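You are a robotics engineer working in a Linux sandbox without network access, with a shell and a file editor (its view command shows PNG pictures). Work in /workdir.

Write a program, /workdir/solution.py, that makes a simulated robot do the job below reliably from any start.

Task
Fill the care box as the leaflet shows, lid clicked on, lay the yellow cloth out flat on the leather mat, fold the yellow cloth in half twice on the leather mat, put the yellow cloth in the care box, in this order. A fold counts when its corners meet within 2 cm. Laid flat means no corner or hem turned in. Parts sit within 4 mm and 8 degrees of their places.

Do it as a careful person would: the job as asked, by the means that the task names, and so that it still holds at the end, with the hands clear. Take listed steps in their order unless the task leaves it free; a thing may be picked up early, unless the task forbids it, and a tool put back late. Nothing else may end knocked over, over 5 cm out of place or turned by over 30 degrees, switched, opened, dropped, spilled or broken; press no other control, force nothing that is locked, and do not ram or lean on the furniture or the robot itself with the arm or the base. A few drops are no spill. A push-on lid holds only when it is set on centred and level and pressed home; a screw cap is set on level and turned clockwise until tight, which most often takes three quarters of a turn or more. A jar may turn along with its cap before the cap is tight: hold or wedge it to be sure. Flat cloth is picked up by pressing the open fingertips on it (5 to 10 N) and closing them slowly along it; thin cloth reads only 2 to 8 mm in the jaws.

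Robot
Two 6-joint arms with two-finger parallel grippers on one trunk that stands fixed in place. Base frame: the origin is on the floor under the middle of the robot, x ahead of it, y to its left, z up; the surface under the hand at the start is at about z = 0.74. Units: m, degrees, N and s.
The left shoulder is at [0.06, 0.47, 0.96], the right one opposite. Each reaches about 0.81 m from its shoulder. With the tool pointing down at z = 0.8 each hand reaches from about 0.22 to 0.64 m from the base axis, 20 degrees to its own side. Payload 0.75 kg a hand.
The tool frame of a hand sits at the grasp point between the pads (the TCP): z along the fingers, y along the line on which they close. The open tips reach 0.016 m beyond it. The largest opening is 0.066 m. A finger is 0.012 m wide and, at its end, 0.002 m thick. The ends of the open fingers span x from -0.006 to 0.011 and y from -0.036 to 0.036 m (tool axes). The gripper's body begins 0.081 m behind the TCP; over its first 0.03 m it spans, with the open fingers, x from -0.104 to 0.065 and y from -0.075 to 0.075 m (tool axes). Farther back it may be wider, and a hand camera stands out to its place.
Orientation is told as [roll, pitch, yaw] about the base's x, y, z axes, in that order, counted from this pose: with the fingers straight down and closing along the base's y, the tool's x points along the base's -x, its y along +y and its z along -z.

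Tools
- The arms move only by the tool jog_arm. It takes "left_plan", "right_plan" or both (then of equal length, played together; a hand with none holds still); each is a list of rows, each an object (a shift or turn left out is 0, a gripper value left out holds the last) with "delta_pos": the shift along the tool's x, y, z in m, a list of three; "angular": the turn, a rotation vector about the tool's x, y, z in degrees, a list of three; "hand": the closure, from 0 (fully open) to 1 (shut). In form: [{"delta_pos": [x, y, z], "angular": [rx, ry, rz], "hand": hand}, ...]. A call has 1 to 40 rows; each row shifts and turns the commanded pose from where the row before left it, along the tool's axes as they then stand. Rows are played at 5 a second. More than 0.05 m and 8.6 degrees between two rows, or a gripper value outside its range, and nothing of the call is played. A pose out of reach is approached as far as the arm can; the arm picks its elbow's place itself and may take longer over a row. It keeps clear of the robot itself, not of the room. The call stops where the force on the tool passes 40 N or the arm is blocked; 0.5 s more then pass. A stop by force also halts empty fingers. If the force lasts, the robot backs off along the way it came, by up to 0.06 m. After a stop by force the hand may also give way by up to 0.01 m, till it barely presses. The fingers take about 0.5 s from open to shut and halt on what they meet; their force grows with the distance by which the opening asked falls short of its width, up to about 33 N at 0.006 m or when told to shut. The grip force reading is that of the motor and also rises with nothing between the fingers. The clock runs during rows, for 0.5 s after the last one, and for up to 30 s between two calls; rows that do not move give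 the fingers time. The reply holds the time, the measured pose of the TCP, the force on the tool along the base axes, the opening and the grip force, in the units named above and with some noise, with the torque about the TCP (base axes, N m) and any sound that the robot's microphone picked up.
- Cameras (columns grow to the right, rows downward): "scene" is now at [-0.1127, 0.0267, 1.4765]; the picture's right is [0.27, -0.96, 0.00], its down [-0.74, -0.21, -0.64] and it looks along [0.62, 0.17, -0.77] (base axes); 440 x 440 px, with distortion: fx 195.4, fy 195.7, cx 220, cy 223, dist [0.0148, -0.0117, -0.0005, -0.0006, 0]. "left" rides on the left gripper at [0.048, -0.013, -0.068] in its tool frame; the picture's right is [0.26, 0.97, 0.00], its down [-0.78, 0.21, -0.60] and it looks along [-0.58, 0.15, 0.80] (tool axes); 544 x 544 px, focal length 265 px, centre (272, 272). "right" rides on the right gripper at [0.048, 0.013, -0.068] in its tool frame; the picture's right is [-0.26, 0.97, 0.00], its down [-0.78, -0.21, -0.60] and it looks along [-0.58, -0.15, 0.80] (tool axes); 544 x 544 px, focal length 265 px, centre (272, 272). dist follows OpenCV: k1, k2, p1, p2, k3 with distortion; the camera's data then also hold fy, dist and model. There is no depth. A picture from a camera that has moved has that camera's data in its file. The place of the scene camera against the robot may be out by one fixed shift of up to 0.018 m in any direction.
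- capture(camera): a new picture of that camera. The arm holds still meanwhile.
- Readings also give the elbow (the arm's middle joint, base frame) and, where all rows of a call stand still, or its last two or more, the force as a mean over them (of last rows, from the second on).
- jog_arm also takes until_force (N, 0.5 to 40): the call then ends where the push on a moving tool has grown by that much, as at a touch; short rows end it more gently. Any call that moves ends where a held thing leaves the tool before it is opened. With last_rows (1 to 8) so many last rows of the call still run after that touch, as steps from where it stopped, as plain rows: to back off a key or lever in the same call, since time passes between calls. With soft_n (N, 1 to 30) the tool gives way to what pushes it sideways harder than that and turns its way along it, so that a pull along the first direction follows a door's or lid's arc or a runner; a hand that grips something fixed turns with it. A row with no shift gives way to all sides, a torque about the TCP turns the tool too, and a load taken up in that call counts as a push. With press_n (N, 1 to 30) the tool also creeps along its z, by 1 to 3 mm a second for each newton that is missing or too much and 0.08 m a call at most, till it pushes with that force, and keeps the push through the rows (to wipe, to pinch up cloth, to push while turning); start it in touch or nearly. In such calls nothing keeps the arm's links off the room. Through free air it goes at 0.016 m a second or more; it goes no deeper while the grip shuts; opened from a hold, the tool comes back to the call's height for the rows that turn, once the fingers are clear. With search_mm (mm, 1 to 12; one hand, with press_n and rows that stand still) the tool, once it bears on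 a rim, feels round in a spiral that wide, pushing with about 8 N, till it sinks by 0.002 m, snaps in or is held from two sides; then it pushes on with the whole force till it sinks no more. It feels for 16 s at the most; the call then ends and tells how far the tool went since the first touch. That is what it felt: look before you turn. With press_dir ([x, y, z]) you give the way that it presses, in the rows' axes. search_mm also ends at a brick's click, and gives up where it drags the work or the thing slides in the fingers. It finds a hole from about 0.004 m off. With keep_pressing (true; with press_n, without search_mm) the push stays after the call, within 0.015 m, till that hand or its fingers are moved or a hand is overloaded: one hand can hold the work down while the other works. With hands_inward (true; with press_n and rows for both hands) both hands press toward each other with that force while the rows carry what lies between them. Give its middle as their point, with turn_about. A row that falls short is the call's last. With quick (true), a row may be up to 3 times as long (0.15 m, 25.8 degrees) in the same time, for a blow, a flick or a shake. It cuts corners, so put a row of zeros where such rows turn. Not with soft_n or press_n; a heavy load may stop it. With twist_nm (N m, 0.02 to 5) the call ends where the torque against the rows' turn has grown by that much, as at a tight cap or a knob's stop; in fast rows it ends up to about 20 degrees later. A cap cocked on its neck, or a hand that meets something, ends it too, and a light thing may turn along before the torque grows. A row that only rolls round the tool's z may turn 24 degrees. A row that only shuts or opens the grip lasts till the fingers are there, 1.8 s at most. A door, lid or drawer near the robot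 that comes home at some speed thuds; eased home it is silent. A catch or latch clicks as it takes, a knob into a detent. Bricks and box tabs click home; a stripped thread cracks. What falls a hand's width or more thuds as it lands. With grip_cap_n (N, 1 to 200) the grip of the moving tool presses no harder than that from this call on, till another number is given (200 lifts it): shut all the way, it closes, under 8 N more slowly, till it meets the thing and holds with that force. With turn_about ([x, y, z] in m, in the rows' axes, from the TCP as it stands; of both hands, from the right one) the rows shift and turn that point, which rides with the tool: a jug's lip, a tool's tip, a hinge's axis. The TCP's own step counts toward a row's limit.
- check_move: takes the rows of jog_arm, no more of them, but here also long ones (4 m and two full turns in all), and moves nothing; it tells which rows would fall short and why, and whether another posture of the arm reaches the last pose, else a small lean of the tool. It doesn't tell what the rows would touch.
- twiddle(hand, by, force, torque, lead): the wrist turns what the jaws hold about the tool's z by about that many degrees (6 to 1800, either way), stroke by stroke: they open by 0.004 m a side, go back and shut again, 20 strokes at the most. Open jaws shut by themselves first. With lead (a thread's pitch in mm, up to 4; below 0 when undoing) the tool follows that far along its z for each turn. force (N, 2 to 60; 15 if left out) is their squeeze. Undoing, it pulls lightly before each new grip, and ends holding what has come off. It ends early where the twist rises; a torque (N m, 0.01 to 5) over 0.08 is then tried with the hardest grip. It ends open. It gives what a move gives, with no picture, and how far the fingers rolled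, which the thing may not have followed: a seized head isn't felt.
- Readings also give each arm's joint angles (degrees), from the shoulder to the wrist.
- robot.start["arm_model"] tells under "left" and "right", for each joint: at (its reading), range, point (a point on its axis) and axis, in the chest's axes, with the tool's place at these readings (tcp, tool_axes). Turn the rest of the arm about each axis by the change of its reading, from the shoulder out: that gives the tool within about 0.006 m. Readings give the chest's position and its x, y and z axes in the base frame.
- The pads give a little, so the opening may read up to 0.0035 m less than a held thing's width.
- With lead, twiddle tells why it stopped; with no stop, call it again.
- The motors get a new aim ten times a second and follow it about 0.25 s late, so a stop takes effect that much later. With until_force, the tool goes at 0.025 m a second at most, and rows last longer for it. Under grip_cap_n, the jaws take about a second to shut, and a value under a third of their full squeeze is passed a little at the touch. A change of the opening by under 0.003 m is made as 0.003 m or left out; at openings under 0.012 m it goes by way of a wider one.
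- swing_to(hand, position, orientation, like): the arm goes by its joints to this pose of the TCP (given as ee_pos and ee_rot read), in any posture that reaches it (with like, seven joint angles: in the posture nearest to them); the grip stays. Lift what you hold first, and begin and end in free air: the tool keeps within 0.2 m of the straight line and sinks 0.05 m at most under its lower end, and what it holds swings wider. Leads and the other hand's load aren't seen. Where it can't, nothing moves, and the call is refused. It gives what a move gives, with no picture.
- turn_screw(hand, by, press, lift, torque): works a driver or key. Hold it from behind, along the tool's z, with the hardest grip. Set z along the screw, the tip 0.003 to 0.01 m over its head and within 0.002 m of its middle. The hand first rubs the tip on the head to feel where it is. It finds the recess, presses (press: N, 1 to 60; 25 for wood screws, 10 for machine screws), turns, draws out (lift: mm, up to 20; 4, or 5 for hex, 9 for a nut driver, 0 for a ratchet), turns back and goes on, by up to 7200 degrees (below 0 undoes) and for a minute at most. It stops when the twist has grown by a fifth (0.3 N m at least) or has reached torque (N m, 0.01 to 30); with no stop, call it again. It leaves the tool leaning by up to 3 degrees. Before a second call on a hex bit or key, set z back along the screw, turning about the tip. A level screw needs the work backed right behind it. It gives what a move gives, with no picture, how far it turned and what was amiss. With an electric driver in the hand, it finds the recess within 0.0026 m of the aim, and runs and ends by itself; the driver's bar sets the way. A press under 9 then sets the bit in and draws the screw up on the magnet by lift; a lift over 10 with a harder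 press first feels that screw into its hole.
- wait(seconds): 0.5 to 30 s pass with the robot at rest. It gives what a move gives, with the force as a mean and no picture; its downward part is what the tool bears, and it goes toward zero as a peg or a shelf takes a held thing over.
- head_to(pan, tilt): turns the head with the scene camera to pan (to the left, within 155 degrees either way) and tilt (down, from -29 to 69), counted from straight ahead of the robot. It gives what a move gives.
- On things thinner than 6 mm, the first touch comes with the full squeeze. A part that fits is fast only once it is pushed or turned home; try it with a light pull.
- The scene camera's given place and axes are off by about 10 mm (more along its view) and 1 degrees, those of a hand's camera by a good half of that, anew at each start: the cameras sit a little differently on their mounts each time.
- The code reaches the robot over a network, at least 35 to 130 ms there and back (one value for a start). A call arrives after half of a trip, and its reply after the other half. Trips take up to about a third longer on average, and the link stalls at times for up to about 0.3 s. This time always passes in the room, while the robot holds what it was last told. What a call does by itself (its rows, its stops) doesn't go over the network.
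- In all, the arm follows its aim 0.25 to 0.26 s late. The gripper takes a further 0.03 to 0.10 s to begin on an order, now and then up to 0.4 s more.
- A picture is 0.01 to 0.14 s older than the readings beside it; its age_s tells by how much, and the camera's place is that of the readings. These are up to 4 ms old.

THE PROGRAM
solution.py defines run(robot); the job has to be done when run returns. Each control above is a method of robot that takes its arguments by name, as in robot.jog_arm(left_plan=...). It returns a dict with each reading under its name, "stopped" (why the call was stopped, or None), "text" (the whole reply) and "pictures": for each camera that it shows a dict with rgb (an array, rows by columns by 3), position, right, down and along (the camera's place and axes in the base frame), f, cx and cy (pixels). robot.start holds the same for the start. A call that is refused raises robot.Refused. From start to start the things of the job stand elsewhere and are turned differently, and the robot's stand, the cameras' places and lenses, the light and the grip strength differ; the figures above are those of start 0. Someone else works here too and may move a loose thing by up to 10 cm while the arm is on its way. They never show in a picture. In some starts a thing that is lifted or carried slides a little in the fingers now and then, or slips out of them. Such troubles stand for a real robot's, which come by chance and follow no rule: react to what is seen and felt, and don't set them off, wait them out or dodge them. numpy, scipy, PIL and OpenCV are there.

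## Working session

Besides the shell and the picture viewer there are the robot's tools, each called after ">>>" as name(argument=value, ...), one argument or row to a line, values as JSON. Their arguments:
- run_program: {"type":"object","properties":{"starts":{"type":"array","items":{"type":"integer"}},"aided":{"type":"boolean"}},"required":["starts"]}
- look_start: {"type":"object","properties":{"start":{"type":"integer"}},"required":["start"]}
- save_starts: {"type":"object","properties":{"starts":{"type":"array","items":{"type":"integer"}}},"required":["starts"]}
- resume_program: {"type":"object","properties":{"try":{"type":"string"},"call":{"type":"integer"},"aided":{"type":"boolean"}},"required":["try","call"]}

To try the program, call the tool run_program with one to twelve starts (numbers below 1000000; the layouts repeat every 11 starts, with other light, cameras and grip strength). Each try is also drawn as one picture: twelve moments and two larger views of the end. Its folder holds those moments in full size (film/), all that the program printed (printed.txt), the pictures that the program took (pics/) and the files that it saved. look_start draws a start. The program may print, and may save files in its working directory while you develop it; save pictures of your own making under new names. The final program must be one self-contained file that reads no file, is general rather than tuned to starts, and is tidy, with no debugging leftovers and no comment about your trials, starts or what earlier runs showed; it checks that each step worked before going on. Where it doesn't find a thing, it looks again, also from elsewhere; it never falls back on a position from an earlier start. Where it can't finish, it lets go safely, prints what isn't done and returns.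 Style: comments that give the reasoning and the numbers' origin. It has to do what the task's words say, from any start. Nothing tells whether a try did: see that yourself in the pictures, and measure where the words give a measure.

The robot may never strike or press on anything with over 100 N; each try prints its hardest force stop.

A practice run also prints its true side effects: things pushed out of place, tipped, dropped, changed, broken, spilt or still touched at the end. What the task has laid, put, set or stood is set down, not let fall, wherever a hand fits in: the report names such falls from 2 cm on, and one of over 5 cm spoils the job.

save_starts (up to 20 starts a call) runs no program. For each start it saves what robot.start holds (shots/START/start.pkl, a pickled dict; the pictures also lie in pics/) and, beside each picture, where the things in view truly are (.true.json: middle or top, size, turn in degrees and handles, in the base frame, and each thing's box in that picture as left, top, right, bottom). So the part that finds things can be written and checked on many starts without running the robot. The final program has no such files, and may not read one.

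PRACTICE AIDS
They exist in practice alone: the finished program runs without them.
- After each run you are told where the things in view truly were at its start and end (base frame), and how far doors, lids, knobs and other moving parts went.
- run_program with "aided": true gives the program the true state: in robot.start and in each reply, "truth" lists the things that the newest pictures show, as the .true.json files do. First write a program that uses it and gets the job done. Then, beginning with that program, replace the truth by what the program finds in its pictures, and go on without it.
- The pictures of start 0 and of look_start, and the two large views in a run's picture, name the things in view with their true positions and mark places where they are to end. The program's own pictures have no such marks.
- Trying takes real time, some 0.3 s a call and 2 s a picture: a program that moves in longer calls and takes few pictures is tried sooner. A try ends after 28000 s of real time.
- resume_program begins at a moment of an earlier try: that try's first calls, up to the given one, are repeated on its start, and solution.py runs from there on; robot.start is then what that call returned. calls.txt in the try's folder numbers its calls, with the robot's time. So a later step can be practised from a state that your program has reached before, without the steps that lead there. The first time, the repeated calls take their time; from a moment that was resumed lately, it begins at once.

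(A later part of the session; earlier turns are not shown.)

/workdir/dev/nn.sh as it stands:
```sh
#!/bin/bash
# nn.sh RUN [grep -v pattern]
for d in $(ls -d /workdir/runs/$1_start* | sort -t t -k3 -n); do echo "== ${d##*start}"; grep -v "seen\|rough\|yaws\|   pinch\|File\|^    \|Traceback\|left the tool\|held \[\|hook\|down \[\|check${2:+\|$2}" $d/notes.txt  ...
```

>>> run_program(
  starts=[0,1,2,3,4,5,6,7,8,9,10,15],
  aided=true,
)

```text
start 0: the program ran to its end; ended at 168 s after 117 calls; force stops 0; side effects: none; picture: runs/105_start0/film.png
truly, at the start (base frame, m): care box middle [0.435, 0.39, 0.753], turned -28.0 degrees; polish tin middle [0.567, -0.036, 0.759], turned -91.0 degrees; polish brush middle [0.638, -0.175, 0.757], turned 77.0 degrees; polish tin lid middle [0.513, -0.116, 0.745], turned -83.0 degrees; yellow cloth middle [0.389, -0.132, 0.758], its own corners [[0.358, -0.022, 0.741], [0.364, -0.124, 0.741], [0.49, -0.228, 0.741], [0.319, -0.151, 0.741]], 24% lying open; leather mat top [0.455, 0.195, 0.742], turned -90.0 degrees; care box top [0.418, 0.357, 0.747], turned -28.0 degrees; long candle arm middle [0.31, -0.595, 0.769], turned -90.0 degrees; candlestick foot middle [0.49, -0.595, 0.819], turned -90.0 degrees; drip pan middle [0.41, -0.355, 0.745], turned -90.0 degrees; drip pan middle [0.315, -0.355, 0.745], turned -90.0 degrees
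truly, at the end (base frame, m): care box middle [0.454, 0.505, 0.751], turned -90.0 degrees; polish tin middle [0.567, -0.036, 0.759], turned -91.0 degrees; polish brush middle [0.638, -0.175, 0.757], turned 77.0 degrees; polish tin lid middle [0.513, -0.116, 0.745], turned -83.0 degrees; yellow cloth middle [0.394, 0.01, 0.757], its own corners [[0.407, 0.034, 0.743], [0.38, -0.03, 0.741], [0.323, 0.077, 0.746], [0.435, 0.096, 0.743]], 22% lying open; leather mat top [0.455, 0.195, 0.742], turned -90.0 degrees; care box top [0.417, 0.504, 0.745], turned -90.0 degrees; drip pan middle [0.315, -0.26, 0.745], turned -90.0 degrees; flat offcut middle [0.265, 0.752, 0.888], turned -173.0 degrees; drip pan middle [0.5, -0.307, 0.745], turned -90.0 degrees; drip pan middle [0.315, -0.355, 0.745], turned -90.0 degrees; large forged hook middle [0.07, 0.73, 0.883], turned -172.0 degrees
Trouble('the cloth does not lie flat')

start 1: the program ran to its end; ended at 156 s after 109 calls; force stops 1, the hardest at 40 N; side effects: none; picture: runs/105_start1/film.png
truly, at the start (base frame, m): care box middle [0.425, 0.459, 0.752], turned 81.0 degrees; polish tin middle [0.517, -0.023, 0.759], turned -69.0 degrees; polish brush middle [0.651, -0.134, 0.757], turned 77.0 degrees; polish tin lid middle [0.557, -0.11, 0.745], turned 173.0 degrees; yellow cloth middle [0.389, -0.132, 0.758], its own corners [[0.358, -0.022, 0.741], [0.364, -0.124, 0.741], [0.49, -0.229, 0.741], [0.319, -0.151, 0.741]], 24% lying open; leather mat top [0.455, 0.195, 0.742], turned -90.0 degrees; care box top [0.461, 0.453, 0.746], turned 81.0 degrees; drip pan middle [0.315, -0.26, 0.745], turned -90.0 degrees; drip pan middle [0.41, -0.26, 0.745], turned -90.0 degrees; drip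 pan middle [0.315, -0.355, 0.745], turned -90.0 degrees; drip pan middle [0.5, -0.307, 0.745], turned -90.0 degrees; drip pan middle [0.41, -0.355, 0.745], turned -90.0 degrees; short candle arm middle [0.585, -0.32, 0.767], turned -90.0 degrees
truly, at the end (base frame, m): care box middle [0.46, 0.501, 0.751], turned -92.0 degrees; polish tin middle [0.517, -0.023, 0.759], turned -69.0 degrees; polish brush middle [0.651, -0.134, 0.757], turned 77.0 degrees; polish tin lid middle [0.557, -0.11, 0.745], turned 173.0 degrees; yellow cloth middle [0.373, -0.008, 0.757], its own corners [[0.4, 0.009, 0.741], [0.349, -0.055, 0.743], [0.302, 0.069, 0.743], [0.385, 0.081, 0.743]], 19% lying open; leather mat top [0.455, 0.195, 0.742], turned -90.0 degrees; care box top [0.423, 0.502, 0.745], turned -92.0 degrees; drip pan middle [0.315, -0.26, 0.745], turned -90.0 degrees; flat offcut middle [0.265, 0.752, 0.888], turned -173.0 degrees; drip pan middle [0.5, -0.307, 0.745], turned -90.0 degrees; drip pan middle [0.315, -0.355, 0.745], turned -90.0 degrees; large forged hook middle [0.07, 0.73, 0.883], turned -172.0 degrees; drip pan middle [0.41, -0.355, 0.745], turned -90.0 degrees
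Trouble('the cloth does not lie flat')

start 2: the program ran to its end; ended at 276 s after 164 calls; force stops 0; side effects: none; picture: runs/105_start2/film.png
truly, at the start (base frame, m): care box middle [0.457, 0.382, 0.753], turned 84.0 degrees; polish tin middle [0.476, -0.088, 0.759], turned -104.0 degrees; polish brush middle [0.615, -0.075, 0.757], turned -3.0 degrees; polish tin lid middle [0.607, -0.167, 0.745], turned 68.0 degrees; yellow cloth middle [0.389, -0.132, 0.758], its own corners [[0.358, -0.022, 0.741], [0.364, -0.124, 0.741], [0.49, -0.229, 0.741], [0.319, -0.151, 0.741]], 24% lying open; leather mat top [0.455, 0.195, 0.742], turned -90.0 degrees; care box top [0.494, 0.378, 0.747], turned 84.0 degrees; drip pan middle [0.315, -0.26, 0.745], turned -90.0 degrees; drip pan middle [0.41, -0.26, 0.745], turned -90.0 degrees; drip pan middle [0.5, -0.307, 0.745], turned -90.0 degrees; drip pan middle [0.315, -0.355, 0.745], turned -90.0 degrees; drip pan middle [0.41, -0.355, 0.745], turned -90.0 degrees; short candle arm middle [0.585, -0.32, 0.767], turned -90.0 degrees
truly, at the end (base frame, m): care box middle [0.439, 0.502, 0.751], turned -90.0 degrees; polish tin middle [0.476, -0.088, 0.759], turned -104.0 degrees; polish brush middle [0.615, -0.075, 0.757], turned -3.0 degrees; polish tin lid middle [0.607, -0.167, 0.745], turned 68.0 degrees; yellow cloth middle [0.406, 0.271, 0.748], its own corners [[0.479, 0.334, 0.743], [0.462, 0.358, 0.744], [0.457, 0.355, 0.745], [0.479, 0.317, 0.743]], 27% lying open; leather mat top [0.455, 0.195, 0.742], turned -90.0 degrees; care box top [0.402, 0.502, 0.745], turned -90.0 degrees; drip pan middle [0.315, -0.355, 0.745], turned -90.0 degrees; drip pan middle [0.41,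 -0.355, 0.745], turned -90.0 degrees; long candle arm middle [0.31, -0.595, 0.769], turned -90.0 degrees; drip pan middle [0.315, -0.26, 0.745], turned -90.0 degrees; drip pan middle [0.41, -0.26, 0.745], turned -90.0 degrees; drip pan middle [0.5, -0.307, 0.745], turned -90.0 degrees; candlestick foot middle [0.49, -0.595, 0.819], turned -90.0 degrees; short candle arm middle [0.585, -0.32, 0.767], turned -90.0 degrees; care kit leaflet middle [0.798, 0.187, 0.873], turned -89.0 degrees

start 3: the program ran to its end; ended at 271 s after 169 calls; force stops 0; side effects: none; picture: runs/105_start3/film.png
truly, at the start (base frame, m): care box middle [0.387, 0.442, 0.752], turned -178.0 degrees; polish tin middle [0.661, 0.179, 0.76], turned -9.0 degrees; polish brush middle [0.559, -0.066, 0.757], turned -2.0 degrees; polish tin lid middle [0.614, -0.151, 0.745], turned 100.0 degrees; yellow cloth middle [0.389, -0.132, 0.758], its own corners [[0.358, -0.022, 0.741], [0.364, -0.124, 0.741], [0.49, -0.228, 0.741], [0.319, -0.151, 0.741]], 24% lying open; leather mat top [0.455, 0.195, 0.742], turned -90.0 degrees; care box top [0.385, 0.479, 0.746], turned -178.0 degrees; drip pan middle [0.315, -0.26, 0.745], turned -90.0 degrees; drip pan middle [0.41, -0.26, 0.745], turned -90.0 degrees; drip pan middle [0.5, -0.307, 0.745], turned -90.0 degrees; drip pan middle [0.315, -0.355, 0.745], turned -90.0 degrees; drip pan middle [0.41, -0.355, 0.745], turned -90.0 degrees; care kit leaflet middle [0.812, 0.159, 0.873], turned -87.0 degrees; short candle arm middle [0.585, -0.32, 0.767], turned -90.0 degrees
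truly, at the end (base frame, m): care box middle [0.455, 0.501, 0.751], turned -90.0 degrees; polish tin middle [0.661, 0.179, 0.76], turned -9.0 degrees; polish brush middle [0.559, -0.066, 0.757], turned -2.0 degrees; polish tin lid middle [0.614, -0.151, 0.745], turned 100.0 degrees; yellow cloth middle [0.422, 0.256, 0.748], its own corners [[0.493, 0.333, 0.743], [0.433, 0.267, 0.744], [0.491, 0.312, 0.744], [0.49, 0.317, 0.743]], 26% lying open; leather mat top [0.455, 0.195, 0.742], turned -90.0 degrees; care box top [0.418, 0.501, 0.745], turned -90.0 degrees; drip pan middle [0.315, -0.355, 0.745], turned -90.0 degrees; drip pan middle [0.41, -0.355, 0.745], turned -90.0 degrees; long candle arm middle [0.31, -0.595, 0.769], turned -90.0 degrees; drip pan middle [0.315, -0.26, 0.745], turned -90.0 degrees; drip pan middle [0.41, -0.26, 0.745], turned -90.0 degrees; drip pan middle [0.5, -0.307, 0.745], turned -90.0 degrees; candlestick foot middle [0.49, -0.595, 0.819], turned -90.0 degrees; short candle arm middle [0.585, -0.32, 0.767], turned -90.0 degrees; care kit leaflet middle [0.812, 0.159, 0.873], turned -87.0 degrees

start 4: the program ran to its end; ended at 264 s after 166 calls; force stops 0; side effects: none; picture: runs/105_start4/film.png
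truly, at the start (base frame, m): care box middle [0.489, 0.428, 0.752], turned -101.0 degrees; polish tin middle [0.465, -0.044, 0.759], turned -2.0 degrees; polish brush middle [0.68, -0.155, 0.757], turned -9.0 degrees; polish tin lid middle [0.568, -0.142, 0.745], turned 91.0 degrees; yellow cloth middle [0.389, -0.132, 0.758], its own corners [[0.358, -0.022, 0.741], [0.364, -0.124, 0.741], [0.49, -0.229, 0.741], [0.319, -0.151, 0.741]], 24% lying open; leather mat top [0.455, 0.195, 0.742], turned -90.0 degrees; care box top [0.453, 0.435, 0.746], turned -101.0 degrees; long candle arm middle [0.31, -0.595, 0.769], turned -90.0 degrees; candlestick foot middle [0.49, -0.595, 0.819], turned -90.0 degrees
truly, at the end (base frame, m): care box middle [0.442, 0.504, 0.751], turned -90.0 degrees; polish tin middle [0.465, -0.044, 0.759], turned -2.0 degrees; polish brush middle [0.68, -0.155, 0.757], turned -9.0 degrees; polish tin lid middle [0.568, -0.142, 0.745], turned 91.0 degrees; yellow cloth middle [0.411, 0.271, 0.747], its own corners [[0.487, 0.327, 0.743], [0.466, 0.362, 0.745], [0.467, 0.267, 0.747], [0.482, 0.321, 0.743]], 26% lying open; leather mat top [0.455, 0.195, 0.742], turned -90.0 degrees; care box top [0.405, 0.503, 0.745], turned -90.0 degrees; drip pan middle [0.315, -0.355, 0.745], turned -90.0 degrees; drip pan middle [0.41, -0.355, 0.745], turned -90.0 degrees; long candle arm middle [0.31, -0.595, 0.769], turned -90.0 degrees; drip pan middle [0.315, -0.26, 0.745], turned -90.0 degrees; drip pan middle [0.41, -0.26, 0.745], turned -90.0 degrees; drip pan middle [0.5, -0.307, 0.745], turned -90.0 degrees; care kit leaflet middle [0.796, 0.173, 0.873], turned -96.0 degrees; candlestick foot middle [0.49, -0.595, 0.819], turned -90.0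 degrees; short candle arm middle [0.585, -0.32, 0.767], turned -90.0 degrees

start 5: the program ran to its end; ended at 172 s after 113 calls; force stops 0; side effects: none; picture: runs/105_start5/film.png
truly, at the start (base frame, m): care box middle [0.471, 0.415, 0.753], turned -11.0 degrees; polish tin middle [0.521, -0.056, 0.759], turned 172.0 degrees; polish brush middle [0.608, -0.087, 0.757], turned 102.0 degrees; polish tin lid middle [0.522, -0.142, 0.745], turned 95.0 degrees; yellow cloth middle [0.389, -0.132, 0.758], its own corners [[0.358, -0.022, 0.741], [0.364, -0.124, 0.741], [0.49, -0.228, 0.741], [0.319, -0.151, 0.741]], 24% lying open; leather mat top [0.455, 0.195, 0.742], turned -90.0 degrees; care box top [0.464, 0.378, 0.747], turned -11.0 degrees; drip pan middle [0.315, -0.26, 0.745], turned -90.0 degrees; drip pan middle [0.41, -0.26, 0.745], turned -90.0 degrees; drip pan middle [0.315, -0.355, 0.745], turned -90.0 degrees; drip pan middle [0.5, -0.307, 0.745], turned -90.0 degrees; drip pan middle [0.41, -0.355, 0.745], turned -90.0 degrees; short candle arm middle [0.585, -0.32, 0.767], turned -90.0 degrees
truly, at the end (base frame, m): care box middle [0.447, 0.502, 0.751], turned -90.0 degrees; polish tin middle [0.521, -0.056, 0.759], turned 172.0 degrees; polish brush middle [0.608, -0.087, 0.757], turned 102.0 degrees; polish tin lid middle [0.522, -0.142, 0.745], turned 95.0 degrees; yellow cloth middle [0.39, 0.104, 0.758], its own corners [[0.376, 0.092, 0.743], [0.399, -0.061, 0.742], [0.375, 0.1, 0.752], [0.372, 0.281, 0.743]], 41% lying open; leather mat top [0.455, 0.195, 0.742], turned -90.0 degrees; care box top [0.41, 0.503, 0.745], turned -90.0 degrees; drip pan middle [0.315, -0.355, 0.745], turned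 -90.0 degrees; drip pan middle [0.41, -0.355, 0.745], turned -90.0 degrees; long candle arm middle [0.31, -0.595, 0.769], turned -90.0 degrees; drip pan middle [0.315, -0.26, 0.745], turned -90.0 degrees; drip pan middle [0.41, -0.26, 0.745], turned -90.0 degrees; drip pan middle [0.5, -0.307, 0.745], turned -90.0 degrees; candlestick foot middle [0.49, -0.595, 0.819], turned -90.0 degrees; short candle arm middle [0.585, -0.32, 0.767], turned -90.0 degrees; care kit leaflet middle [0.821, 0.158, 0.873], turned -92.0 degrees
Trouble('the cloth does not lie flat')

start 6: the program ran to its end; ended at 277 s after 172 calls; force stops 0; side effects: none; picture: runs/105_start6/film.png
truly, at the start (base frame, m): care box middle [0.489, 0.421, 0.753], turned -162.0 degrees; polish tin middle [0.576, -0.02, 0.759], turned -97.0 degrees; polish brush middle [0.676, 0.196, 0.757], turned -101.0 degrees; polish tin lid middle [0.616, -0.114, 0.745], turned -123.0 degrees; yellow cloth middle [0.389, -0.132, 0.758], its own corners [[0.358, -0.022, 0.741], [0.364, -0.124, 0.741], [0.49, -0.229, 0.741], [0.319, -0.151, 0.741]], 24% lying open; leather mat top [0.455, 0.195, 0.742], turned -90.0 degrees; care box top [0.478, 0.456, 0.746], turned -162.0 degrees; long candle arm middle [0.31, -0.595, 0.769], turned -90.0 degrees; candlestick foot middle [0.49, -0.595, 0.819], turned -90.0 degrees; drip pan middle [0.41, -0.355, 0.745], turned -90.0 degrees; drip pan middle [0.315, -0.355, 0.745], turned -90.0 degrees; candlestick leaflet middle [0.779, -0.595, 0.873], turned -90.0 degrees; drip pan middle [0.5, -0.307, 0.745], turned -90.0 degrees
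truly, at the end (base frame, m): care box middle [0.451, 0.503, 0.751], turned -91.0 degrees; polish tin middle [0.576, -0.02, 0.759], turned -97.0 degrees; polish brush middle [0.676, 0.196, 0.757], turned -101.0 degrees; polish tin lid middle [0.616, -0.114, 0.745], turned -123.0 degrees; yellow cloth middle [0.344, 0.127, 0.753], its own corners [[0.428, 0.109, 0.752], [0.299, 0.126, 0.743], [0.467, 0.129, 0.743], [0.374, 0.288, 0.744]], 37% lying open; leather mat top [0.455, 0.195, 0.742], turned -90.0 degrees; care box top [0.414, 0.503, 0.745], turned -91.0 degrees; drip pan middle [0.315, -0.355, 0.745], turned -90.0 degrees; drip pan middle [0.41, -0.355, 0.745], turned -90.0 degrees; long candle arm middle [0.31, -0.595, 0.769], turned -90.0 degrees; drip pan middle [0.315, -0.26, 0.745], turned -90.0 degrees; drip pan middle [0.41, -0.26, 0.745], turned -90.0 degrees; drip pan middle [0.5, -0.307, 0.745], turned -90.0 degrees; candlestick foot middle [0.49, -0.595, 0.819], turned -90.0 degrees; short candle arm middle [0.585, -0.32, 0.767], turned -90.0 degrees; care kit leaflet middle [0.813, 0.153, 0.873], turned -90.0 degrees
Trouble('the cloth does not lie flat')

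start 7: the program ran to its end; ended at 279 s after 172 calls; force stops 0; side effects: none; picture: runs/105_start7/film.png
truly, at the start (base frame, m): care box middle [0.454, 0.416, 0.753], turned 59.0 degrees; polish tin middle [0.493, -0.046, 0.759], turned -85.0 degrees; polish brush middle [0.628, -0.075, 0.757], turned -74.0 degrees; polish tin lid middle [0.661, 0.113, 0.747], turned 31.0 degrees; yellow cloth middle [0.389, -0.132, 0.758], its own corners [[0.358, -0.022, 0.741], [0.364, -0.124, 0.741], [0.49, -0.229, 0.741], [0.319, -0.151, 0.741]], 24% lying open; leather mat top [0.455, 0.195, 0.742], turned -90.0 degrees; care box top [0.486, 0.397, 0.747], turned 59.0 degrees; drip pan middle [0.315, -0.26, 0.745], turned -90.0 degrees; drip pan middle [0.41, -0.26, 0.745], turned -90.0 degrees; drip pan middle [0.315, -0.355, 0.745], turned -90.0 degrees; drip pan middle [0.41, -0.355, 0.745], turned -90.0 degrees; drip pan middle [0.5, -0.307, 0.745], turned -90.0 degrees
truly, at the end (base frame, m): care box middle [0.445, 0.503, 0.751], turned -91.0 degrees; polish tin middle [0.493, -0.046, 0.759], turned -85.0 degrees; polish brush middle [0.628, -0.075, 0.757], turned -74.0 degrees; polish tin lid middle [0.661, 0.113, 0.747], turned 31.0 degrees; yellow cloth middle [0.418, 0.27, 0.748], its own corners [[0.486, 0.336, 0.746], [0.483, 0.322, 0.769], [0.493, 0.319, 0.764], [0.485, 0.328, 0.743]], 26% lying open; leather mat top [0.455, 0.195, 0.742], turned -90.0 degrees; care box top [0.408, 0.503, 0.745], turned -91.0 degrees; drip pan middle [0.315, -0.355, 0.745], turned -90.0 degrees; drip pan middle [0.41, -0.355, 0.745], turned -90.0 degrees; long candle arm middle [0.31, -0.595, 0.769], turned -90.0 degrees; drip pan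 middle [0.315, -0.26, 0.745], turned -90.0 degrees; drip pan middle [0.41, -0.26, 0.745], turned -90.0 degrees; drip pan middle [0.5, -0.307, 0.745], turned -90.0 degrees; candlestick foot middle [0.49, -0.595, 0.819], turned -90.0 degrees; care kit leaflet middle [0.809, 0.185, 0.873], turned -90.0 degrees; short candle arm middle [0.585, -0.32, 0.767], turned -90.0 degrees

start 8: the program ran to its end; ended at 273 s after 171 calls; force stops 0; side effects: none; picture: runs/105_start8/film.png
truly, at the start (base frame, m): care box middle [0.537, 0.444, 0.753], turned -9.0 degrees; polish tin middle [0.483, -0.009, 0.759], turned 81.0 degrees; polish brush middle [0.625, 0.081, 0.759], turned 124.0 degrees; polish tin lid middle [0.615, -0.061, 0.745], turned -85.0 degrees; yellow cloth middle [0.389, -0.082, 0.758], its own corners [[0.358, 0.028, 0.741], [0.364, -0.074, 0.741], [0.49, -0.179, 0.741], [0.319, -0.101, 0.741]], 24% lying open; leather mat top [0.455, 0.245, 0.742], turned -90.0 degrees; care box top [0.531, 0.408, 0.747], turned -9.0 degrees; drip pan middle [0.315, -0.21, 0.745], turned -90.0 degrees; drip pan middle [0.41, -0.21, 0.745], turned -90.0 degrees; care kit leaflet middle [0.805, 0.309, 0.873], turned -87.0 degrees; drip pan middle [0.315, -0.305, 0.745], turned -90.0 degrees; drip pan middle [0.41, -0.305, 0.745], turned -90.0 degrees
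truly, at the end (base frame, m): care box middle [0.457, 0.552, 0.751], turned -91.0 degrees; polish tin middle [0.483, -0.009, 0.759], turned 81.0 degrees; polish brush middle [0.625, 0.081, 0.759], turned 124.0 degrees; polish tin lid middle [0.615, -0.061, 0.745], turned -85.0 degrees; yellow cloth middle [0.423, 0.314, 0.747], its own corners [[0.498, 0.379, 0.744], [0.487, 0.386, 0.745], [0.486, 0.38, 0.746], [0.492, 0.375, 0.743]], 26% lying open; leather mat top [0.455, 0.245, 0.742], turned -90.0 degrees; care box top [0.42, 0.553, 0.745], turned -91.0 degrees; long candle arm middle [0.31, -0.545, 0.769], turned -90.0 degrees; drip pan middle [0.315, -0.305, 0.745], turned -90.0 degrees; drip pan middle [0.41, -0.305, 0.745], turned -90.0 degrees; candlestick foot middle [0.49, -0.545, 0.819], turned -90.0 degrees; drip pan middle [0.315, -0.21, 0.745], turned -90.0 degrees; care kit leaflet middle [0.805, 0.309, 0.873], turned -87.0 degrees; drip pan middle [0.41, -0.21, 0.745], turned -90.0 degrees; drip pan middle [0.5, -0.257, 0.745], turned -90.0 degrees; short candle arm middle [0.585, -0.27, 0.767], turned -90.0 degrees

start 9: the program ran to its end; ended at 276 s after 171 calls; force stops 0; side effects: none; picture: runs/105_start9/film.png
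truly, at the start (base frame, m): care box middle [0.414, 0.419, 0.753], turned 177.0 degrees; polish tin middle [0.59, -0.036, 0.759], turned -91.0 degrees; polish brush middle [0.645, -0.203, 0.757], turned -90.0 degrees; polish tin lid middle [0.522, -0.143, 0.745], turned 49.0 degrees; yellow cloth middle [0.389, -0.132, 0.758], its own corners [[0.358, -0.022, 0.741], [0.364, -0.124, 0.741], [0.49, -0.229, 0.741], [0.319, -0.151, 0.741]], 24% lying open; leather mat top [0.455, 0.195, 0.742], turned -90.0 degrees; care box top [0.416, 0.456, 0.746], turned 177.0 degrees; long candle arm middle [0.31, -0.595, 0.769], turned -90.0 degrees; candlestick foot middle [0.49, -0.595, 0.819], turned -90.0 degrees; care kit leaflet middle [0.771, 0.144, 0.873], turned -89.0 degrees; drip pan middle [0.41, -0.355, 0.745], turned -90.0 degrees; drip pan middle [0.315, -0.355, 0.745], turned -90.0 degrees
truly, at the end (base frame, m): care box middle [0.443, 0.503, 0.751], turned -90.0 degrees; polish tin middle [0.59, -0.036, 0.759], turned -91.0 degrees; polish brush middle [0.645, -0.203, 0.757], turned -90.0 degrees; polish tin lid middle [0.522, -0.143, 0.745], turned 49.0 degrees; yellow cloth middle [0.424, 0.258, 0.746], its own corners [[0.491, 0.329, 0.744], [0.494, 0.33, 0.745], [0.5, 0.309, 0.746], [0.49, 0.324, 0.743]], 26% lying open; leather mat top [0.455, 0.195, 0.742], turned -90.0 degrees; care box top [0.406, 0.503, 0.745], turned -90.0 degrees; drip pan middle [0.315, -0.355, 0.745], turned -90.0 degrees; drip pan middle [0.41, -0.355, 0.745], turned -90.0 degrees; long candle arm middle [0.31, -0.595, 0.769], turned -90.0 degrees; drip pan middle [0.315, -0.26, 0.745], turned -90.0 degrees; drip pan middle [0.41, -0.26, 0.745], turned -90.0 degrees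; care kit leaflet middle [0.771, 0.144, 0.873], turned -89.0 degrees; drip pan middle [0.5, -0.307, 0.745], turned -90.0 degrees; candlestick foot middle [0.49, -0.595, 0.819], turned -90.0 degrees; short candle arm middle [0.585, -0.32, 0.767], turned -90.0 degrees

start 10: the program ran to its end; ended at 225 s after 138 calls; force stops 0; side effects: none; picture: runs/105_start10/film.png
truly, at the start (base frame, m): care box middle [0.491, 0.42, 0.753], turned -123.0 degrees; polish tin middle [0.479, -0.052, 0.759], turned 141.0 degrees; polish brush middle [0.599, -0.077, 0.757], turned -94.0 degrees; polish tin lid middle [0.688, -0.198, 0.745], turned -65.0 degrees; yellow cloth middle [0.389, -0.132, 0.758], its own corners [[0.358, -0.022, 0.741], [0.364, -0.124, 0.741], [0.49, -0.229, 0.741], [0.319, -0.151, 0.741]], 24% lying open; leather mat top [0.455, 0.195, 0.742], turned -90.0 degrees; care box top [0.46, 0.441, 0.746], turned -123.0 degrees; drip pan middle [0.315, -0.26, 0.745], turned -90.0 degrees; drip pan middle [0.41, -0.26, 0.745], turned -90.0 degrees; drip pan middle [0.5, -0.307, 0.745], turned -90.0 degrees; drip pan middle [0.315, -0.355, 0.745], turned -90.0 degrees; drip pan middle [0.41, -0.355, 0.745], turned -90.0 degrees; short candle arm middle [0.585, -0.32, 0.767], turned -90.0 degrees
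truly, at the end (base frame, m): care box middle [0.447, 0.502, 0.751], turned -91.0 degrees; polish tin middle [0.479, -0.052, 0.759], turned 141.0 degrees; polish brush middle [0.599, -0.077, 0.757], turned -94.0 degrees; polish tin lid middle [0.688, -0.198, 0.745], turned -65.0 degrees; yellow cloth middle [0.403, 0.183, 0.745], its own corners [[0.48, 0.334, 0.743], [0.464, 0.042, 0.743], [0.453, 0.026, 0.743], [0.477, 0.319, 0.743]], 51% lying open; leather mat top [0.455, 0.195, 0.742], turned -90.0 degrees; care box top [0.41, 0.503, 0.745], turned -91.0 degrees; drip pan middle [0.315, -0.355, 0.745], turned -90.0 degrees; drip pan middle [0.41, -0.355, 0.745], turned -90.0 degrees; long candle arm middle [0.31, -0.595, 0.769], turned -90.0 degrees; drip pan middle [0.315, -0.26, 0.745], turned -90.0 degrees; drip pan middle [0.41, -0.26, 0.745], turned -90.0 degrees; drip pan middle [0.5, -0.307, 0.745], turned -90.0 degrees; candlestick foot middle [0.49, -0.595, 0.819], turned -90.0 degrees; short candle arm middle [0.585, -0.32, 0.767], turned -90.0 degrees; care kit leaflet middle [0.8, 0.261, 0.873], turned -88.0 degrees
Miss('the first fold is uneven')

start 15: the program ran to its end; ended at 279 s after 178 calls; force stops 0; side effects: none; picture: runs/105_start15/film.png
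truly, at the start (base frame, m): care box middle [0.489, 0.428, 0.752], turned -101.0 degrees; polish tin middle [0.465, -0.044, 0.759], turned -2.0 degrees; polish brush middle [0.68, -0.155, 0.757], turned -9.0 degrees; polish tin lid middle [0.568, -0.142, 0.745], turned 91.0 degrees; yellow cloth middle [0.389, -0.132, 0.758], its own corners [[0.358, -0.022, 0.741], [0.364, -0.124, 0.741], [0.49, -0.229, 0.741], [0.319, -0.151, 0.741]], 24% lying open; leather mat top [0.455, 0.195, 0.742], turned -90.0 degrees; care box top [0.453, 0.435, 0.746], turned -101.0 degrees; drip pan middle [0.315, -0.26, 0.745], turned -90.0 degrees; drip pan middle [0.41, -0.26, 0.745], turned -90.0 degrees; drip pan middle [0.315, -0.355, 0.745], turned -90.0 degrees
truly, at the end (base frame, m): care box middle [0.439, 0.504, 0.751], turned -91.0 degrees; polish tin middle [0.465, -0.044, 0.759], turned -2.0 degrees; polish brush middle [0.68, -0.155, 0.757], turned -9.0 degrees; polish tin lid middle [0.568, -0.142, 0.745], turned 91.0 degrees; yellow cloth middle [0.422, 0.264, 0.746], its own corners [[0.487, 0.333, 0.744], [0.496, 0.33, 0.744], [0.494, 0.325, 0.745], [0.486, 0.328, 0.743]], 27% lying open; leather mat top [0.455, 0.195, 0.742], turned -90.0 degrees; care box top [0.402, 0.504, 0.745], turned -91.0 degrees; drip pan middle [0.315, -0.355, 0.745], turned -90.0 degrees; drip pan middle [0.41, -0.355, 0.745], turned -90.0 degrees; long candle arm middle [0.31, -0.595, 0.769], turned -90.0 degrees; drip pan middle [0.315, -0.26, 0.745], turned -90.0 degrees; drip pan middle [0.41, -0.26, 0.745], turned -90.0 degrees; drip pan middle [0.5, -0.307, 0.745], turned -90.0 degrees; candlestick foot middle [0.49, -0.595, 0.819], turned -90.0 degrees; care kit leaflet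 middle [0.796, 0.173, 0.873], turned -96.0 degrees; short candle arm middle [0.585, -0.32, 0.767], turned -90.0 degrees
```

```bash
cd /workdir; dev/nn.sh 105 "P shut\|P mid"; python3 dev/at.py 105 twice 4 0.31 0.16 0.54 0.39 0.0007
```

```text
== 0
[w 0.002] 86 a corner of the cloth was lost from sight; trying again
[w 0.002] lib.Trouble: the cloth does not lie flat

== 1
[w 0.006] 49 STOP 49 in row 7 (right hand): the force on the tool passed its limit at 40 N (the reading
77 a corner of the cloth was lost from sight; trying again
[w 0.002] lib.Trouble: the cloth does not lie flat

== 2
[w 0.0021 0.0021 0.0021] 112 flat 0.960 [282,287,292,289] [417,396] [96,109,101,100] [434,183] -1 TRUE 0.97 z749 [281,288,291,293,396,419]
[w 0.0021 0.0021] 139 once 0.494 [123,309,144,287] [328,325] [102,120,98,102] [413,182] 1 TRUE 0.51 z764 [18,23]
139 {'a': 0.095,'short': 0.012}
[w 0.0026] 152    P down DA [0,-17,0] CB [-51,-98,-11] BA [-18,21,14] A [479,334,743] top 777
158    P end DA [0,-17,0] CB [-5,-3,1] BA [-17,24,1] A [479,334,743] top 771
164 twice 0.251 [143,164,130,128] [200,198] [105,110,115,106] [416,269] 0 TRUE 0.27 z771 [6,17,29,30,44,44]
== 3
[w 0.0023 0.0019 0.0023] 114 flat 0.970 [285,291,291,290] [418,401] [100,107,100,100] [423,185] 0 TRUE 0.98 z750 [285,290,293,294,401,420]
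[w 0.0019 0.0023] 141 once 0.494 [123,309,146,294] [332,328] [100,114,98,100] [410,189] -2 TRUE 0.51 z765 [16,17]
141 {'a': 0.075,'short': 0.02}
[w 0.0061] 157    P down DA [-3,-16,0] CB [52,46,1] BA [-60,-66,1] A [493,333,743] top 772
163    P end DA [-3,-16,0] CB [58,45,0] BA [-60,-66,1] A [493,333,743] top 769
169 twice 0.253 [143,155,144,139] [196,215] [107,108,97,98] [418,263] 1 TRUE 0.26 z769 [5,16,21,73,76,89]
== 4
[w 0.002 0.002 0.002] 112 flat 0.961 [283,290,290,285] [416,395] [101,105,99,100] [437,184] 0 TRUE 0.97 z749 [283,286,291,292,395,419]
[w 0.002 0.002] 139 once 0.492 [138,298,146,292] [329,325] [93,98,100,97] [416,185] -1 TRUE 0.49 z755 [9,11]
139 {'a': 0.095,'short': 0.012}
[w 0.002] 154    P down DA [-5,-6,0] CB [11,-20,-21] BA [-28,-42,25] A [484,327,743] top 781
160    P end DA [-5,-6,0] CB [1,-95,2] BA [-21,35,2] A [487,327,743] top 770
166 twice 0.241 [149,166,129,128] [205,198] [98,95,102,97] [420,272] -1 TRUE 0.26 z770 [8,41,44,56,63,95]
== 5
[w 0.0022] 78 a corner of the cloth was lost from sight; trying again
[w 0.0022] lib.Trouble: the cloth does not lie flat

== 6
[w 0.002 0.006 0.0019] 142 flat 0.416 [169,139,286,145] [256,267] [170,125,143,94] [448,99] 26 TRUE 0.44 z775 [87,129,169,173,205,239]
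[w 0.002] lib.Trouble: the cloth does not lie flat

== 7
[w 0.0021 0.002 0.0021] 117 flat 0.960 [281,289,293,289] [419,396] [99,110,96,102] [436,184] 0 TRUE 0.97 z749 [282,289,292,293,398,419]
[w 0.002 0.002] 144 once 0.496 [136,304,147,294] [334,328] [90,99,93,100] [417,185] -3 TRUE 0.5 z758 [9,22]
144 {'a': 0.075,'short': 0.02}
[w 0.0048] 160    P down DA [-1,-8,-4] CB [7,-1,2] BA [-9,-32,25] A [489,333,747] top 775
166    P end DA [-1,-8,-3] CB [10,-3,-5] BA [-3,-14,23] A [486,336,746] top 774
172 twice 0.248 [155,150,146,129] [196,214] [101,77,126,106] [426,271] -7 TRUE 0.26 z774 [6,8,10,12,14,18]
== 8
[w 0.002 0.0014 0.002] 117 flat 0.960 [281,288,295,289] [417,398] [101,107,95,102] [424,236] 0 TRUE 0.97 z750 [280,290,292,294,399,418]
[w 0.002 0.002] 143 once 0.487 [136,300,146,289] [327,326] [99,97,93,94] [416,241] -3 TRUE 0.51 z759 [7,10]
143 {'a': 0.095,'short': 0.012}
[w 0.0026] 159    P down DA [-6,-3,-7] CB [-9,-19,35] BA [-15,5,9] A [498,378,750] top 794
165    P end DA [-6,-4,-1] CB [-1,-6,1] BA [-11,7,1] A [498,379,744] top 769
171 twice 0.246 [152,142,144,139] [200,209] [104,91,112,104] [420,316] -2 TRUE 0.26 z769 [6,7,8,12,12,13]
== 9
[w 0.002 0.002 0.002] 118 flat 0.959 [283,286,291,290] [415,398] [96,107,99,100] [430,182] -1 TRUE 0.98 z750 [282,291,292,292,400,418]
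[w 0.002 0.002] 145 once 0.489 [142,300,144,284] [327,323] [95,94,98,102] [418,181] -3 TRUE 0.5 z753 [5,12]
145 {'a': 0.075,'short': 0.02}
[w 0.002] 159    P down DA [-1,-6,0] CB [10,4,-7] BA [-15,-46,43] A [491,330,743] top 786
165    P end DA [-1,-5,-1] CB [6,-21,1] BA [3,1,1] A [491,329,744] top 765
171 twice 0.255 [150,154,148,132] [199,213] [114,85,112,110] [426,256] -1 TRUE 0.26 z765 [3,5,7,18,22,22]
== 10
[w 0.0021 0.0025 0.0022] 112 flat 0.956 [283,288,290,288] [415,397] [98,107,100,100] [429,183] 0 TRUE 0.97 z748 [283,288,292,293,399,418]
[w 0.0021 0.0021] 138 once 0.492 [119,306,146,293] [328,325] [105,126,98,96] [408,185] 0 TRUE 0.51 z769 [15,19]
lib.Miss: the first fold is uneven

== 15
[w 0.0021 0.0018 0.0021] 122 flat 0.961 [282,288,295,290] [417,399] [102,109,95,96] [438,181] 0 TRUE 0.97 z749 [281,291,292,295,401,419]
[w 0.0021 0.0035] 150 once 0.492 [139,301,147,286] [329,324] [96,100,93,100] [423,185] -1 TRUE 0.51 z754 [6,10]
150 {'a': 0.075,'short': 0.02}
[w 0.0023] 166    P down DA [-2,-5,-3] CB [4,2,10] BA [-13,-10,0] A [487,333,746] top 774
172    P end DA [-1,-5,-1] CB [-2,-5,1] BA [9,-3,0] A [487,333,744] top 764
178 twice 0.258 [150,146,153,129] [199,210] [107,102,109,98] [430,262] -1 TRUE 0.27 z764 [5,5,9,9,10,11]
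7
```

View /workdir/dev/m.png

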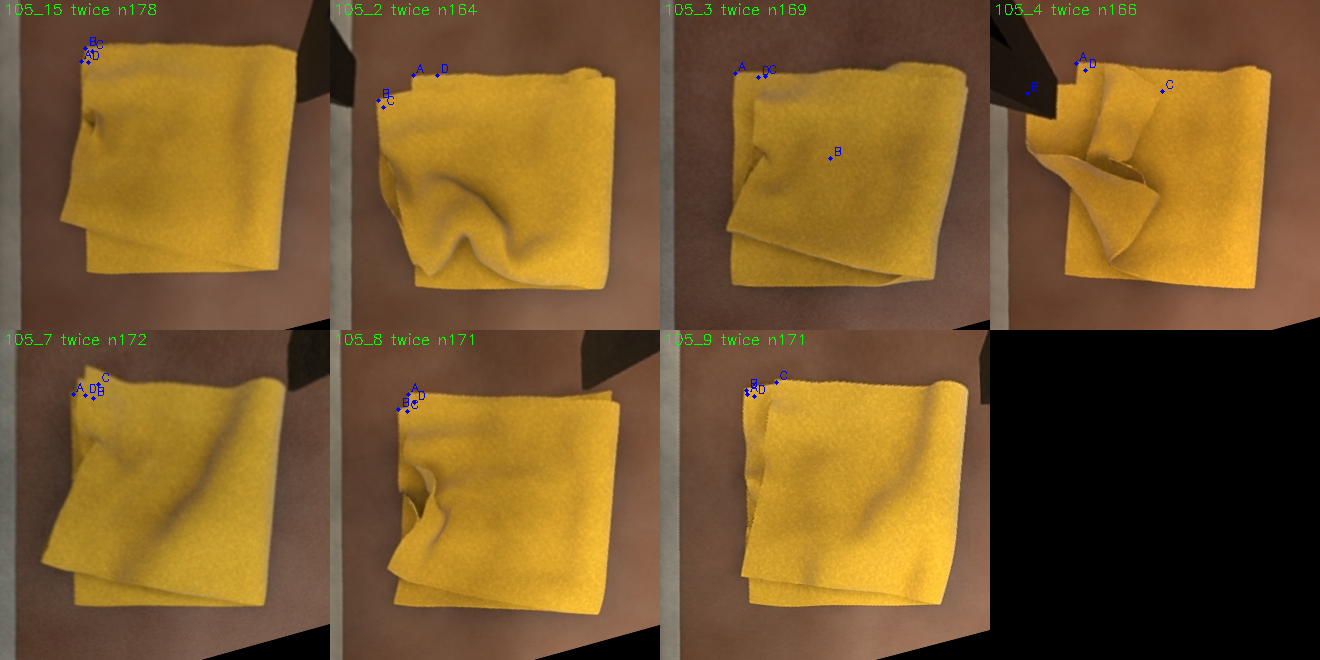

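```bash
cd /workdir; for s in 0 1 5 6 2; do echo == $s; grep -v "File\|^    \|Traceback" runs/105_start$s/notes.txt | cut -c1-420 | sed 's/\.0,/,/g; s/\.0\]/]/g; s/, /,/g' | head -14 | tail -n +3; done; cat src/f_eyes.py | sed -n 1,151p
```

```text
== 0
51    pinch right [-0.2  1.6 -2.4] 0
52    width 0.002
59    set down [[8,-0,0,744]]
63 rough [ 0.335 -0.058  0.748] 0.29
72    seen [([273,-187],[23,108],[0.085,0.098]),([405,-68],[-173,-114],[0.039,0.037]),([356,66],[-160,-75],[0.032,0.031]),([273,-186],[22,108],[0.082,0.096]),([412,37],[-154,-51],[0.052,0.063]),([356,68],[-156,-77],[0.035,0.057]),([273,-187],[22,108],[0.079,0.097]),([444,-8],[129,-126],[0.066,0.123]),([405,37],[-142,-50],[0.054,0
86 a corner of the cloth was lost from sight; trying again
91 rough [ 0.335 -0.058  0.748] 0.29
100    seen [([273,-186],[23,109],[0.081,0.096]),([405,-69],[-178,-114],[0.026,0.037]),([356,66],[-159,-75],[0.032,0.03]),([273,-186],[22,109],[0.083,0.091]),([413,37],[-155,-53],[0.053,0.064]),([357,67],[-157,-77],[0.034,0.056]),([273,-187],[23,109],[0.081,0.097]),([444,-9],[128,-127],[0.064,0.127]),([405,37],[-141,-50],[0.052,0
109    pinch right [-0.5  0.6 -2.5] 0
110 STOP 110 in row 6 (right hand): the held thing left the tool
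111    width 0.002
115    set down [[8,-0,0,744]]
== 1
44    pinch right [ 0.6  1.2 -3.2] 0
45 STOP 45 in row 6 (right hand): the held thing left the tool
45    width 0.006
49 STOP 49 in row 7 (right hand): the force on the tool passed its limit at 40 N (the reading
50    set down [[0,-2,1,743]]
54 rough [ 0.337 -0.082  0.747] 0.3
63    seen [([280,-209],[26,117],[0.1,0.083]),([369,2],[-52,36],[0.026,0.041]),([325,24],[-133,-45],[0.079,0.089]),([280,-210],[28,117],[0.096,0.083]),([409,28],[-155,-50],[0.041,0.067]),([370,1],[-61,38],[0.023,0.049]),([324,32],[-125,-39],[0.132,0.055]),([281,-210],[30,118],[0.09,0.081]),([400,28],[-134,-45],[0.047,0.07])]
77 a corner of the cloth was lost from sight; trying again
82 rough [ 0.336 -0.083  0.747] 0.3
91    seen [([280,-209],[26,118],[0.099,0.081]),([368,1],[-52,36],[0.026,0.04]),([324,24],[-133,-44],[0.08,0.088]),([280,-210],[29,117],[0.106,0.086]),([409,27],[-155,-49],[0.04,0.066]),([370,2],[-64,38],[0.023,0.05]),([323,32],[-124,-39],[0.15,0.056]),([281,-210],[29,117],[0.088,0.082]),([399,28],[-133,-45],[0.048,0.071])]
101    pinch right [ 0.3  2.3 -3.3] 0
102    width 0.002
== 5
48    pinch right [-1.1  1.8 -1.9] 0
49    width 0.0022
55    set down [[8,-0,0,744]]
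59 rough [ 0.348 -0.055  0.747] 0.26
68    seen [([275,-190],[-16,77],[0.029,0.038]),([456,-12],[141,-116],[0.071,0.058]),([405,28],[-148,-41],[0.025,0.074]),([348,82],[-131,-48],[0.037,0.032]),([454,-6],[140,-118],[0.067,0.04]),([347,83],[-130,-49],[0.037,0.027]),([278,-191],[17,94],[0.051,0.148]),([449,-4],[141,-120],[0.066,0.098]),([400,33],[-128,-39],[0.025,0.07
78 a corner of the cloth was lost from sight; trying again
83 rough [ 0.348 -0.055  0.747] 0.26
92    seen [([455,-12],[140,-116],[0.071,0.056]),([405,28],[-146,-41],[0.025,0.074]),([347,82],[-130,-48],[0.038,0.032]),([454,-6],[139,-117],[0.065,0.041]),([279,-191],[17,95],[0.049,0.137]),([449,-4],[142,-120],[0.067,0.101]),([401,33],[-130,-40],[0.025,0.07]),([347,83],[-131,-50],[0.036,0.029])]
103    pinch left [-0.9 -0.4  1.4] 0
104    width 0.0022
111    set down [[4,-10,0,743]]
lib.Trouble: the cloth does not lie flat
== 6
50    pinch right [ 0.4  0.9 -2.9] 0
51    width 0.002
56    set down [[7,-3,0,744]]
60 rough [ 0.338 -0.066  0.748] 0.3
69    seen [([272,-190],[19,107],[0.097,0.087]),([449,-16],[141,-108],[0.074,0.061]),([398,24],[-150,-43],[0.026,0.08]),([351,72],[-143,-62],[0.035,0.03]),([272,-191],[20,108],[0.095,0.079]),([351,72],[-143,-62],[0.034,0.025]),([273,-191],[20,108],[0.085,0.08]),([444,-10],[142,-112],[0.065,0.049]),([396,25],[-143,-38],[0.025,0.06
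83    pinch left [ 1.8 -2.8  0. ] 0
84 STOP 84 in row 6 (left hand): the held thing left the tool
84    width 0.006
91    pinch right [ 0.4  1.1 -2.8] 0
92 STOP 92 in row 6 (right hand): the held thing left the tool
93    width 0.0019
93    yaws {'left': np.float64(90.0),'right': np.float64(90.0)}
== 2
44    pinch right [ 0.6 -0.5 -2.1] 0
45    width 0.0021
50    set down [[7,-0,0,744]]
54 rough [ 0.349 -0.056  0.747] 0.29
63    seen [([298,-194],[33,120],[0.073,0.061]),([432,27],[-169,-63],[0.046,0.08]),([391,14],[-77,21],[0.024,0.046]),([347,73],[-138,-50],[0.038,0.031]),([298,-194],[34,120],[0.073,0.065]),([433,30],[-161,-58],[0.051,0.068]),([391,15],[-83,22],[0.023,0.05]),([348,76],[-136,-56],[0.04,0.029]),([299,-194],[33,119],[0.07,0.063]),([
77    pinch left [-0.3 -0.4  1.1] 0
78    width 0.0021
84    pinch right [ 1.1  2.1 -1.8] 0
85    width 0.0021
85    yaws {'left': np.float64(-90.0),'right': np.float64(90.0)}
112 flat 0.960 [282,287,292,289] [417,396] [96,109,101,100] [434,183] -1 TRUE 0.97 z749 [281,288,291,293,396,419]
119    pinch left [ 2.2 -1.6  1.1] 0
class Eyes:
    """Takes pictures and finds the things of the job in them."""

    def __init__(self, body):
        self.body = body
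        pictures = body.robot.start["pictures"]
        self.cameras = {h: Camera(pictures[h], body.arms[h], body.reading(h)) for h in HANDS}
        self.cameras["scene"] = Camera(pictures["scene"])
        self.mat = self.box = None

    def shoot(self, name):
        if name in HANDS:                       # the hand creeps on a little after a move
            self.body.play({name: [{}] * 2})
        return View(self.body.robot.capture(camera=name)["pictures"][name], self.cameras[name])

    def overview(self):
        self.body.park()
        return self.shoot("scene")

    def viewpoint(self, hand, target, distance, yaw, tilt=0.0, floor=0.1):
        """A pose from which the hand camera sees `target` above the fingers, or None."""
        arm = self.body.arms[hand]
        sight = unit([-0.27, -0.07 * arm.sign, 0.96])        # towards the picture's upper middle
        for tilt in np.arange(tilt, 56, 3.0):
            axes = attitude(yaw, tilt, arm.outward(target))
            pos = target - axes @ (distance * sight + self.cameras[hand].in_tool()[0])
            pos[2] = max(pos[2], TABLE_Z + floor)
            if arm.reaches(pos, axes) and pos[0] < 0.6:      # the leaflets stand beyond x = 0.72
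                return pos, axes
        return None

    def look(self, hand, target, distance, yaw=None, **limits):
        yaw = self.body.arms[hand].outward(target) if yaw is None else yaw
        pose = self.viewpoint(hand, np.asarray(target, float), distance, yaw, **limits)
        if pose is None:
            return None
        self.body.travel(hand, *pose)
        return self.shoot(hand)

    def survey(self):
        """Calibrates both arms and all cameras on the mat and the box."""
        body = self.body
        body.park()
        body.set_opening(HANDS, MAX_OPEN)
        for pan, tilt in ((12, 53), (16, 50), (8, 56), (20, 55)):
            body.state = body.robot.head_to(pan=pan, tilt=tilt)
            scene = self.shoot("scene")
            learn_grey([scene])
            mat, box = rough_mat(scene), rough_box(scene)
            if mat is None or box is None:
                continue
            views = {"scene": [scene]}
            for hand, target in (("left", (mat[:3] + box[:3]) / 2), ("right", mat[:3] - [0, 0.08, 0])):
                out = body.arms[hand].outward(target)
                # Each joint has to take well-spread angles for its offset to show.
                found = [self.look(hand, target, distance, out + turn, tilt=lean) for turn, lean, distance in (
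                    (-140, 25, 0.3), (-85, -12, 0.22), (-45, 30, 0.3), (0, -12, 0.3), (10, 30, 0.24),
                    (60, 0, 0.2), (95, 30, 0.32), (140, 0, 0.24))]
                views[hand] = [view for view in found if view]
                learn_grey(views[hand])
                body.park()
            again = self.shoot("scene")
            moved = [now is None or norm(now[:2] - then[:2]) > 0.01 or abs(wrap(now[3] - then[3])) > 4
                     for now, then in ((rough_mat(again), mat), (rough_box(again), box))]
            if any(moved):
                continue
            self.mat, self.box, share = calibrate(self.cameras, views, mat, box)
            for hand in HANDS:
                body.resync(hand)
            if min(share.values()) > 0.7:
                return
        raise Trouble("the mat and the box were not found")

    def fit_box(self, view, box, least=15):
        """The box in a hand's picture, within some millimetres of `box`, or None if too little of it agrees."""
        box = prior = np.array([*box[:2], self.mat[2] + BOX_HEIGHT - 0.0015, box[3], 0, 0])
        for reach in (12, 6, 3):
            edges = box_edges(view, box, reach)
            box = solve(box, prior, 3 * np.array([0.004, 0.004, 0.001, 1, 0.2, 0.2]),
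                        [(range(6), lambda values: edges.misses(view, values))], 0.2 * reach)
        fits = abs(edges.misses(view, box)) < 1.2
        return box if fits.sum() > least and fits.mean() > 0.6 else None

    def find_box(self):
        """Finds the box in the scene picture and measures it with the left hand's camera."""
        for turn in (0, -60, 60):
            box = rough_box(self.overview())
            if box is not None:
                view = self.look("left", box[:3], 0.3, self.body.arms["left"].outward(box) + turn)
                box = self.fit_box(view, BOX.align(view, box, 0.016, 3)[1], least=60) if view else None
            if box is not None:
                self.box = box
                return box
        raise Trouble("the box was not found")

    def ground(self, point):
        """The height of what a thing stands on at this place."""
        def within(thing, middle, size):
            return (abs(((np.array(point[:2]) - thing[:2]) @ about_z(thing[3])[:2, :2]) - middle) < size / 2).all()
        if within(self.box, 0, BOX_SIZE):
            return self.box[2] - (BOX_HEIGHT - BOX_FLOOR) * within(self.box, TRAY, TRAY_SIZE)
        return self.mat[2] - MAT_THICK * (not within(self.mat, 0, MAT_SIZE))

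    def wide_views(self):
        views = []
        for hand, target, yaws in (("right", [0.55, -0.12], (0, 70)), ("left", [0.55, 0.12], (-20,)),
                                   ("left", [0.45, 0.45], (0,))):
            views += [self.look(hand, at_height(target, TABLE_Z), 0.33, yaw) for yaw in yaws]
            self.body.park()
        return [view for view in views if view]

    def candidates(self, part, views, count=3):
        """The likeliest places of a part, on the table or on the box, best first."""
        area, found = Area((0.26, -0.42), (0.74, 0.68), 0.0015), []
        for z in (self.mat[2] + part.height, self.box[2] + part.height):
            weights = [cv2.erode(view.shows(area, z), np.ones((31, 31))) for view in views]
            score = sum(w * part.match(view, area, z) for w, view in zip(weights, views)) / (sum(weights) + 0.3)
            for cell in np.argwhere((score == ndimage.maximum_filter(score, 41)) & (score > 0.1)):
                place = area.place(*cell)
                if abs(self.ground(place) + part.height - z) < 0.01:
                    found.append((score[tuple(cell)], np.array([*place, self.ground(place) + part.height, 0, 0, 0])))
        places = [place for _, place in sorted(found, key=lambda f: -f[0])[:count]]
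        if part.length:                         # the way it points, from the spread of its colour
            for place in places:
                near = Area.around(place, 0.08, 0.002)
                mask = sum(view.flatten(view.mask("brush"), near, place[2] - 0.008) for view in views)
                spread = np.cov(near.points(0)[..., :2].reshape(-1, 2).T, aweights=mask.ravel() ** 2 + 1e-9)
                place[3] = bearing(np.linalg.eigh(spread)[1][:, 1])
        return places

    def identify(self, part, view, near):
        """The part's form (a brush may have fallen) and place in a close picture, or None."""
        area, best = Area.around(near, 0.11, 0.0015), (0.0, None)
        score = part.match(view, area, near[2]) * (np.linalg.norm(area.points(near[2]) - near[:3], axis=2) < 0.05)
        spot = area.place(*np.unravel_index(score.argmax(), score.shape))
        forms = ((BRUSH, 180), (FALLEN_BRUSH, 360)) if part.length else ((part, 1),)
        ground, lifts = self.ground(spot), [0]
        if sample(view.mask("cloth"), view.project(circle(spot, 0.045, ground, 24)[0])).mean() > 0.4:
            lifts += [0.008, 0.016, 0.024]      # it may lie on the cloth,
        if ground > self.mat[2] + 0.01:
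            lifts += [-0.009, -0.017, 0.011]    # in a recess, or on the tin
        for lift in lifts:
            for form, turn in forms:
                place, share = form.measure(view, at_height(spot, ground + form.height + lift), 0.035, range(0, turn, 4))
                share *= form.looks_right(view, place)
                if share > best[0] + 0.1 * (lift != 0):
                    best = share, (form, place)
            if best[0] > 0.7:
                break
        self.best=best[0]
        return best[1] if best[0] > (0.7 if part is TIN else 0.45) else None
```

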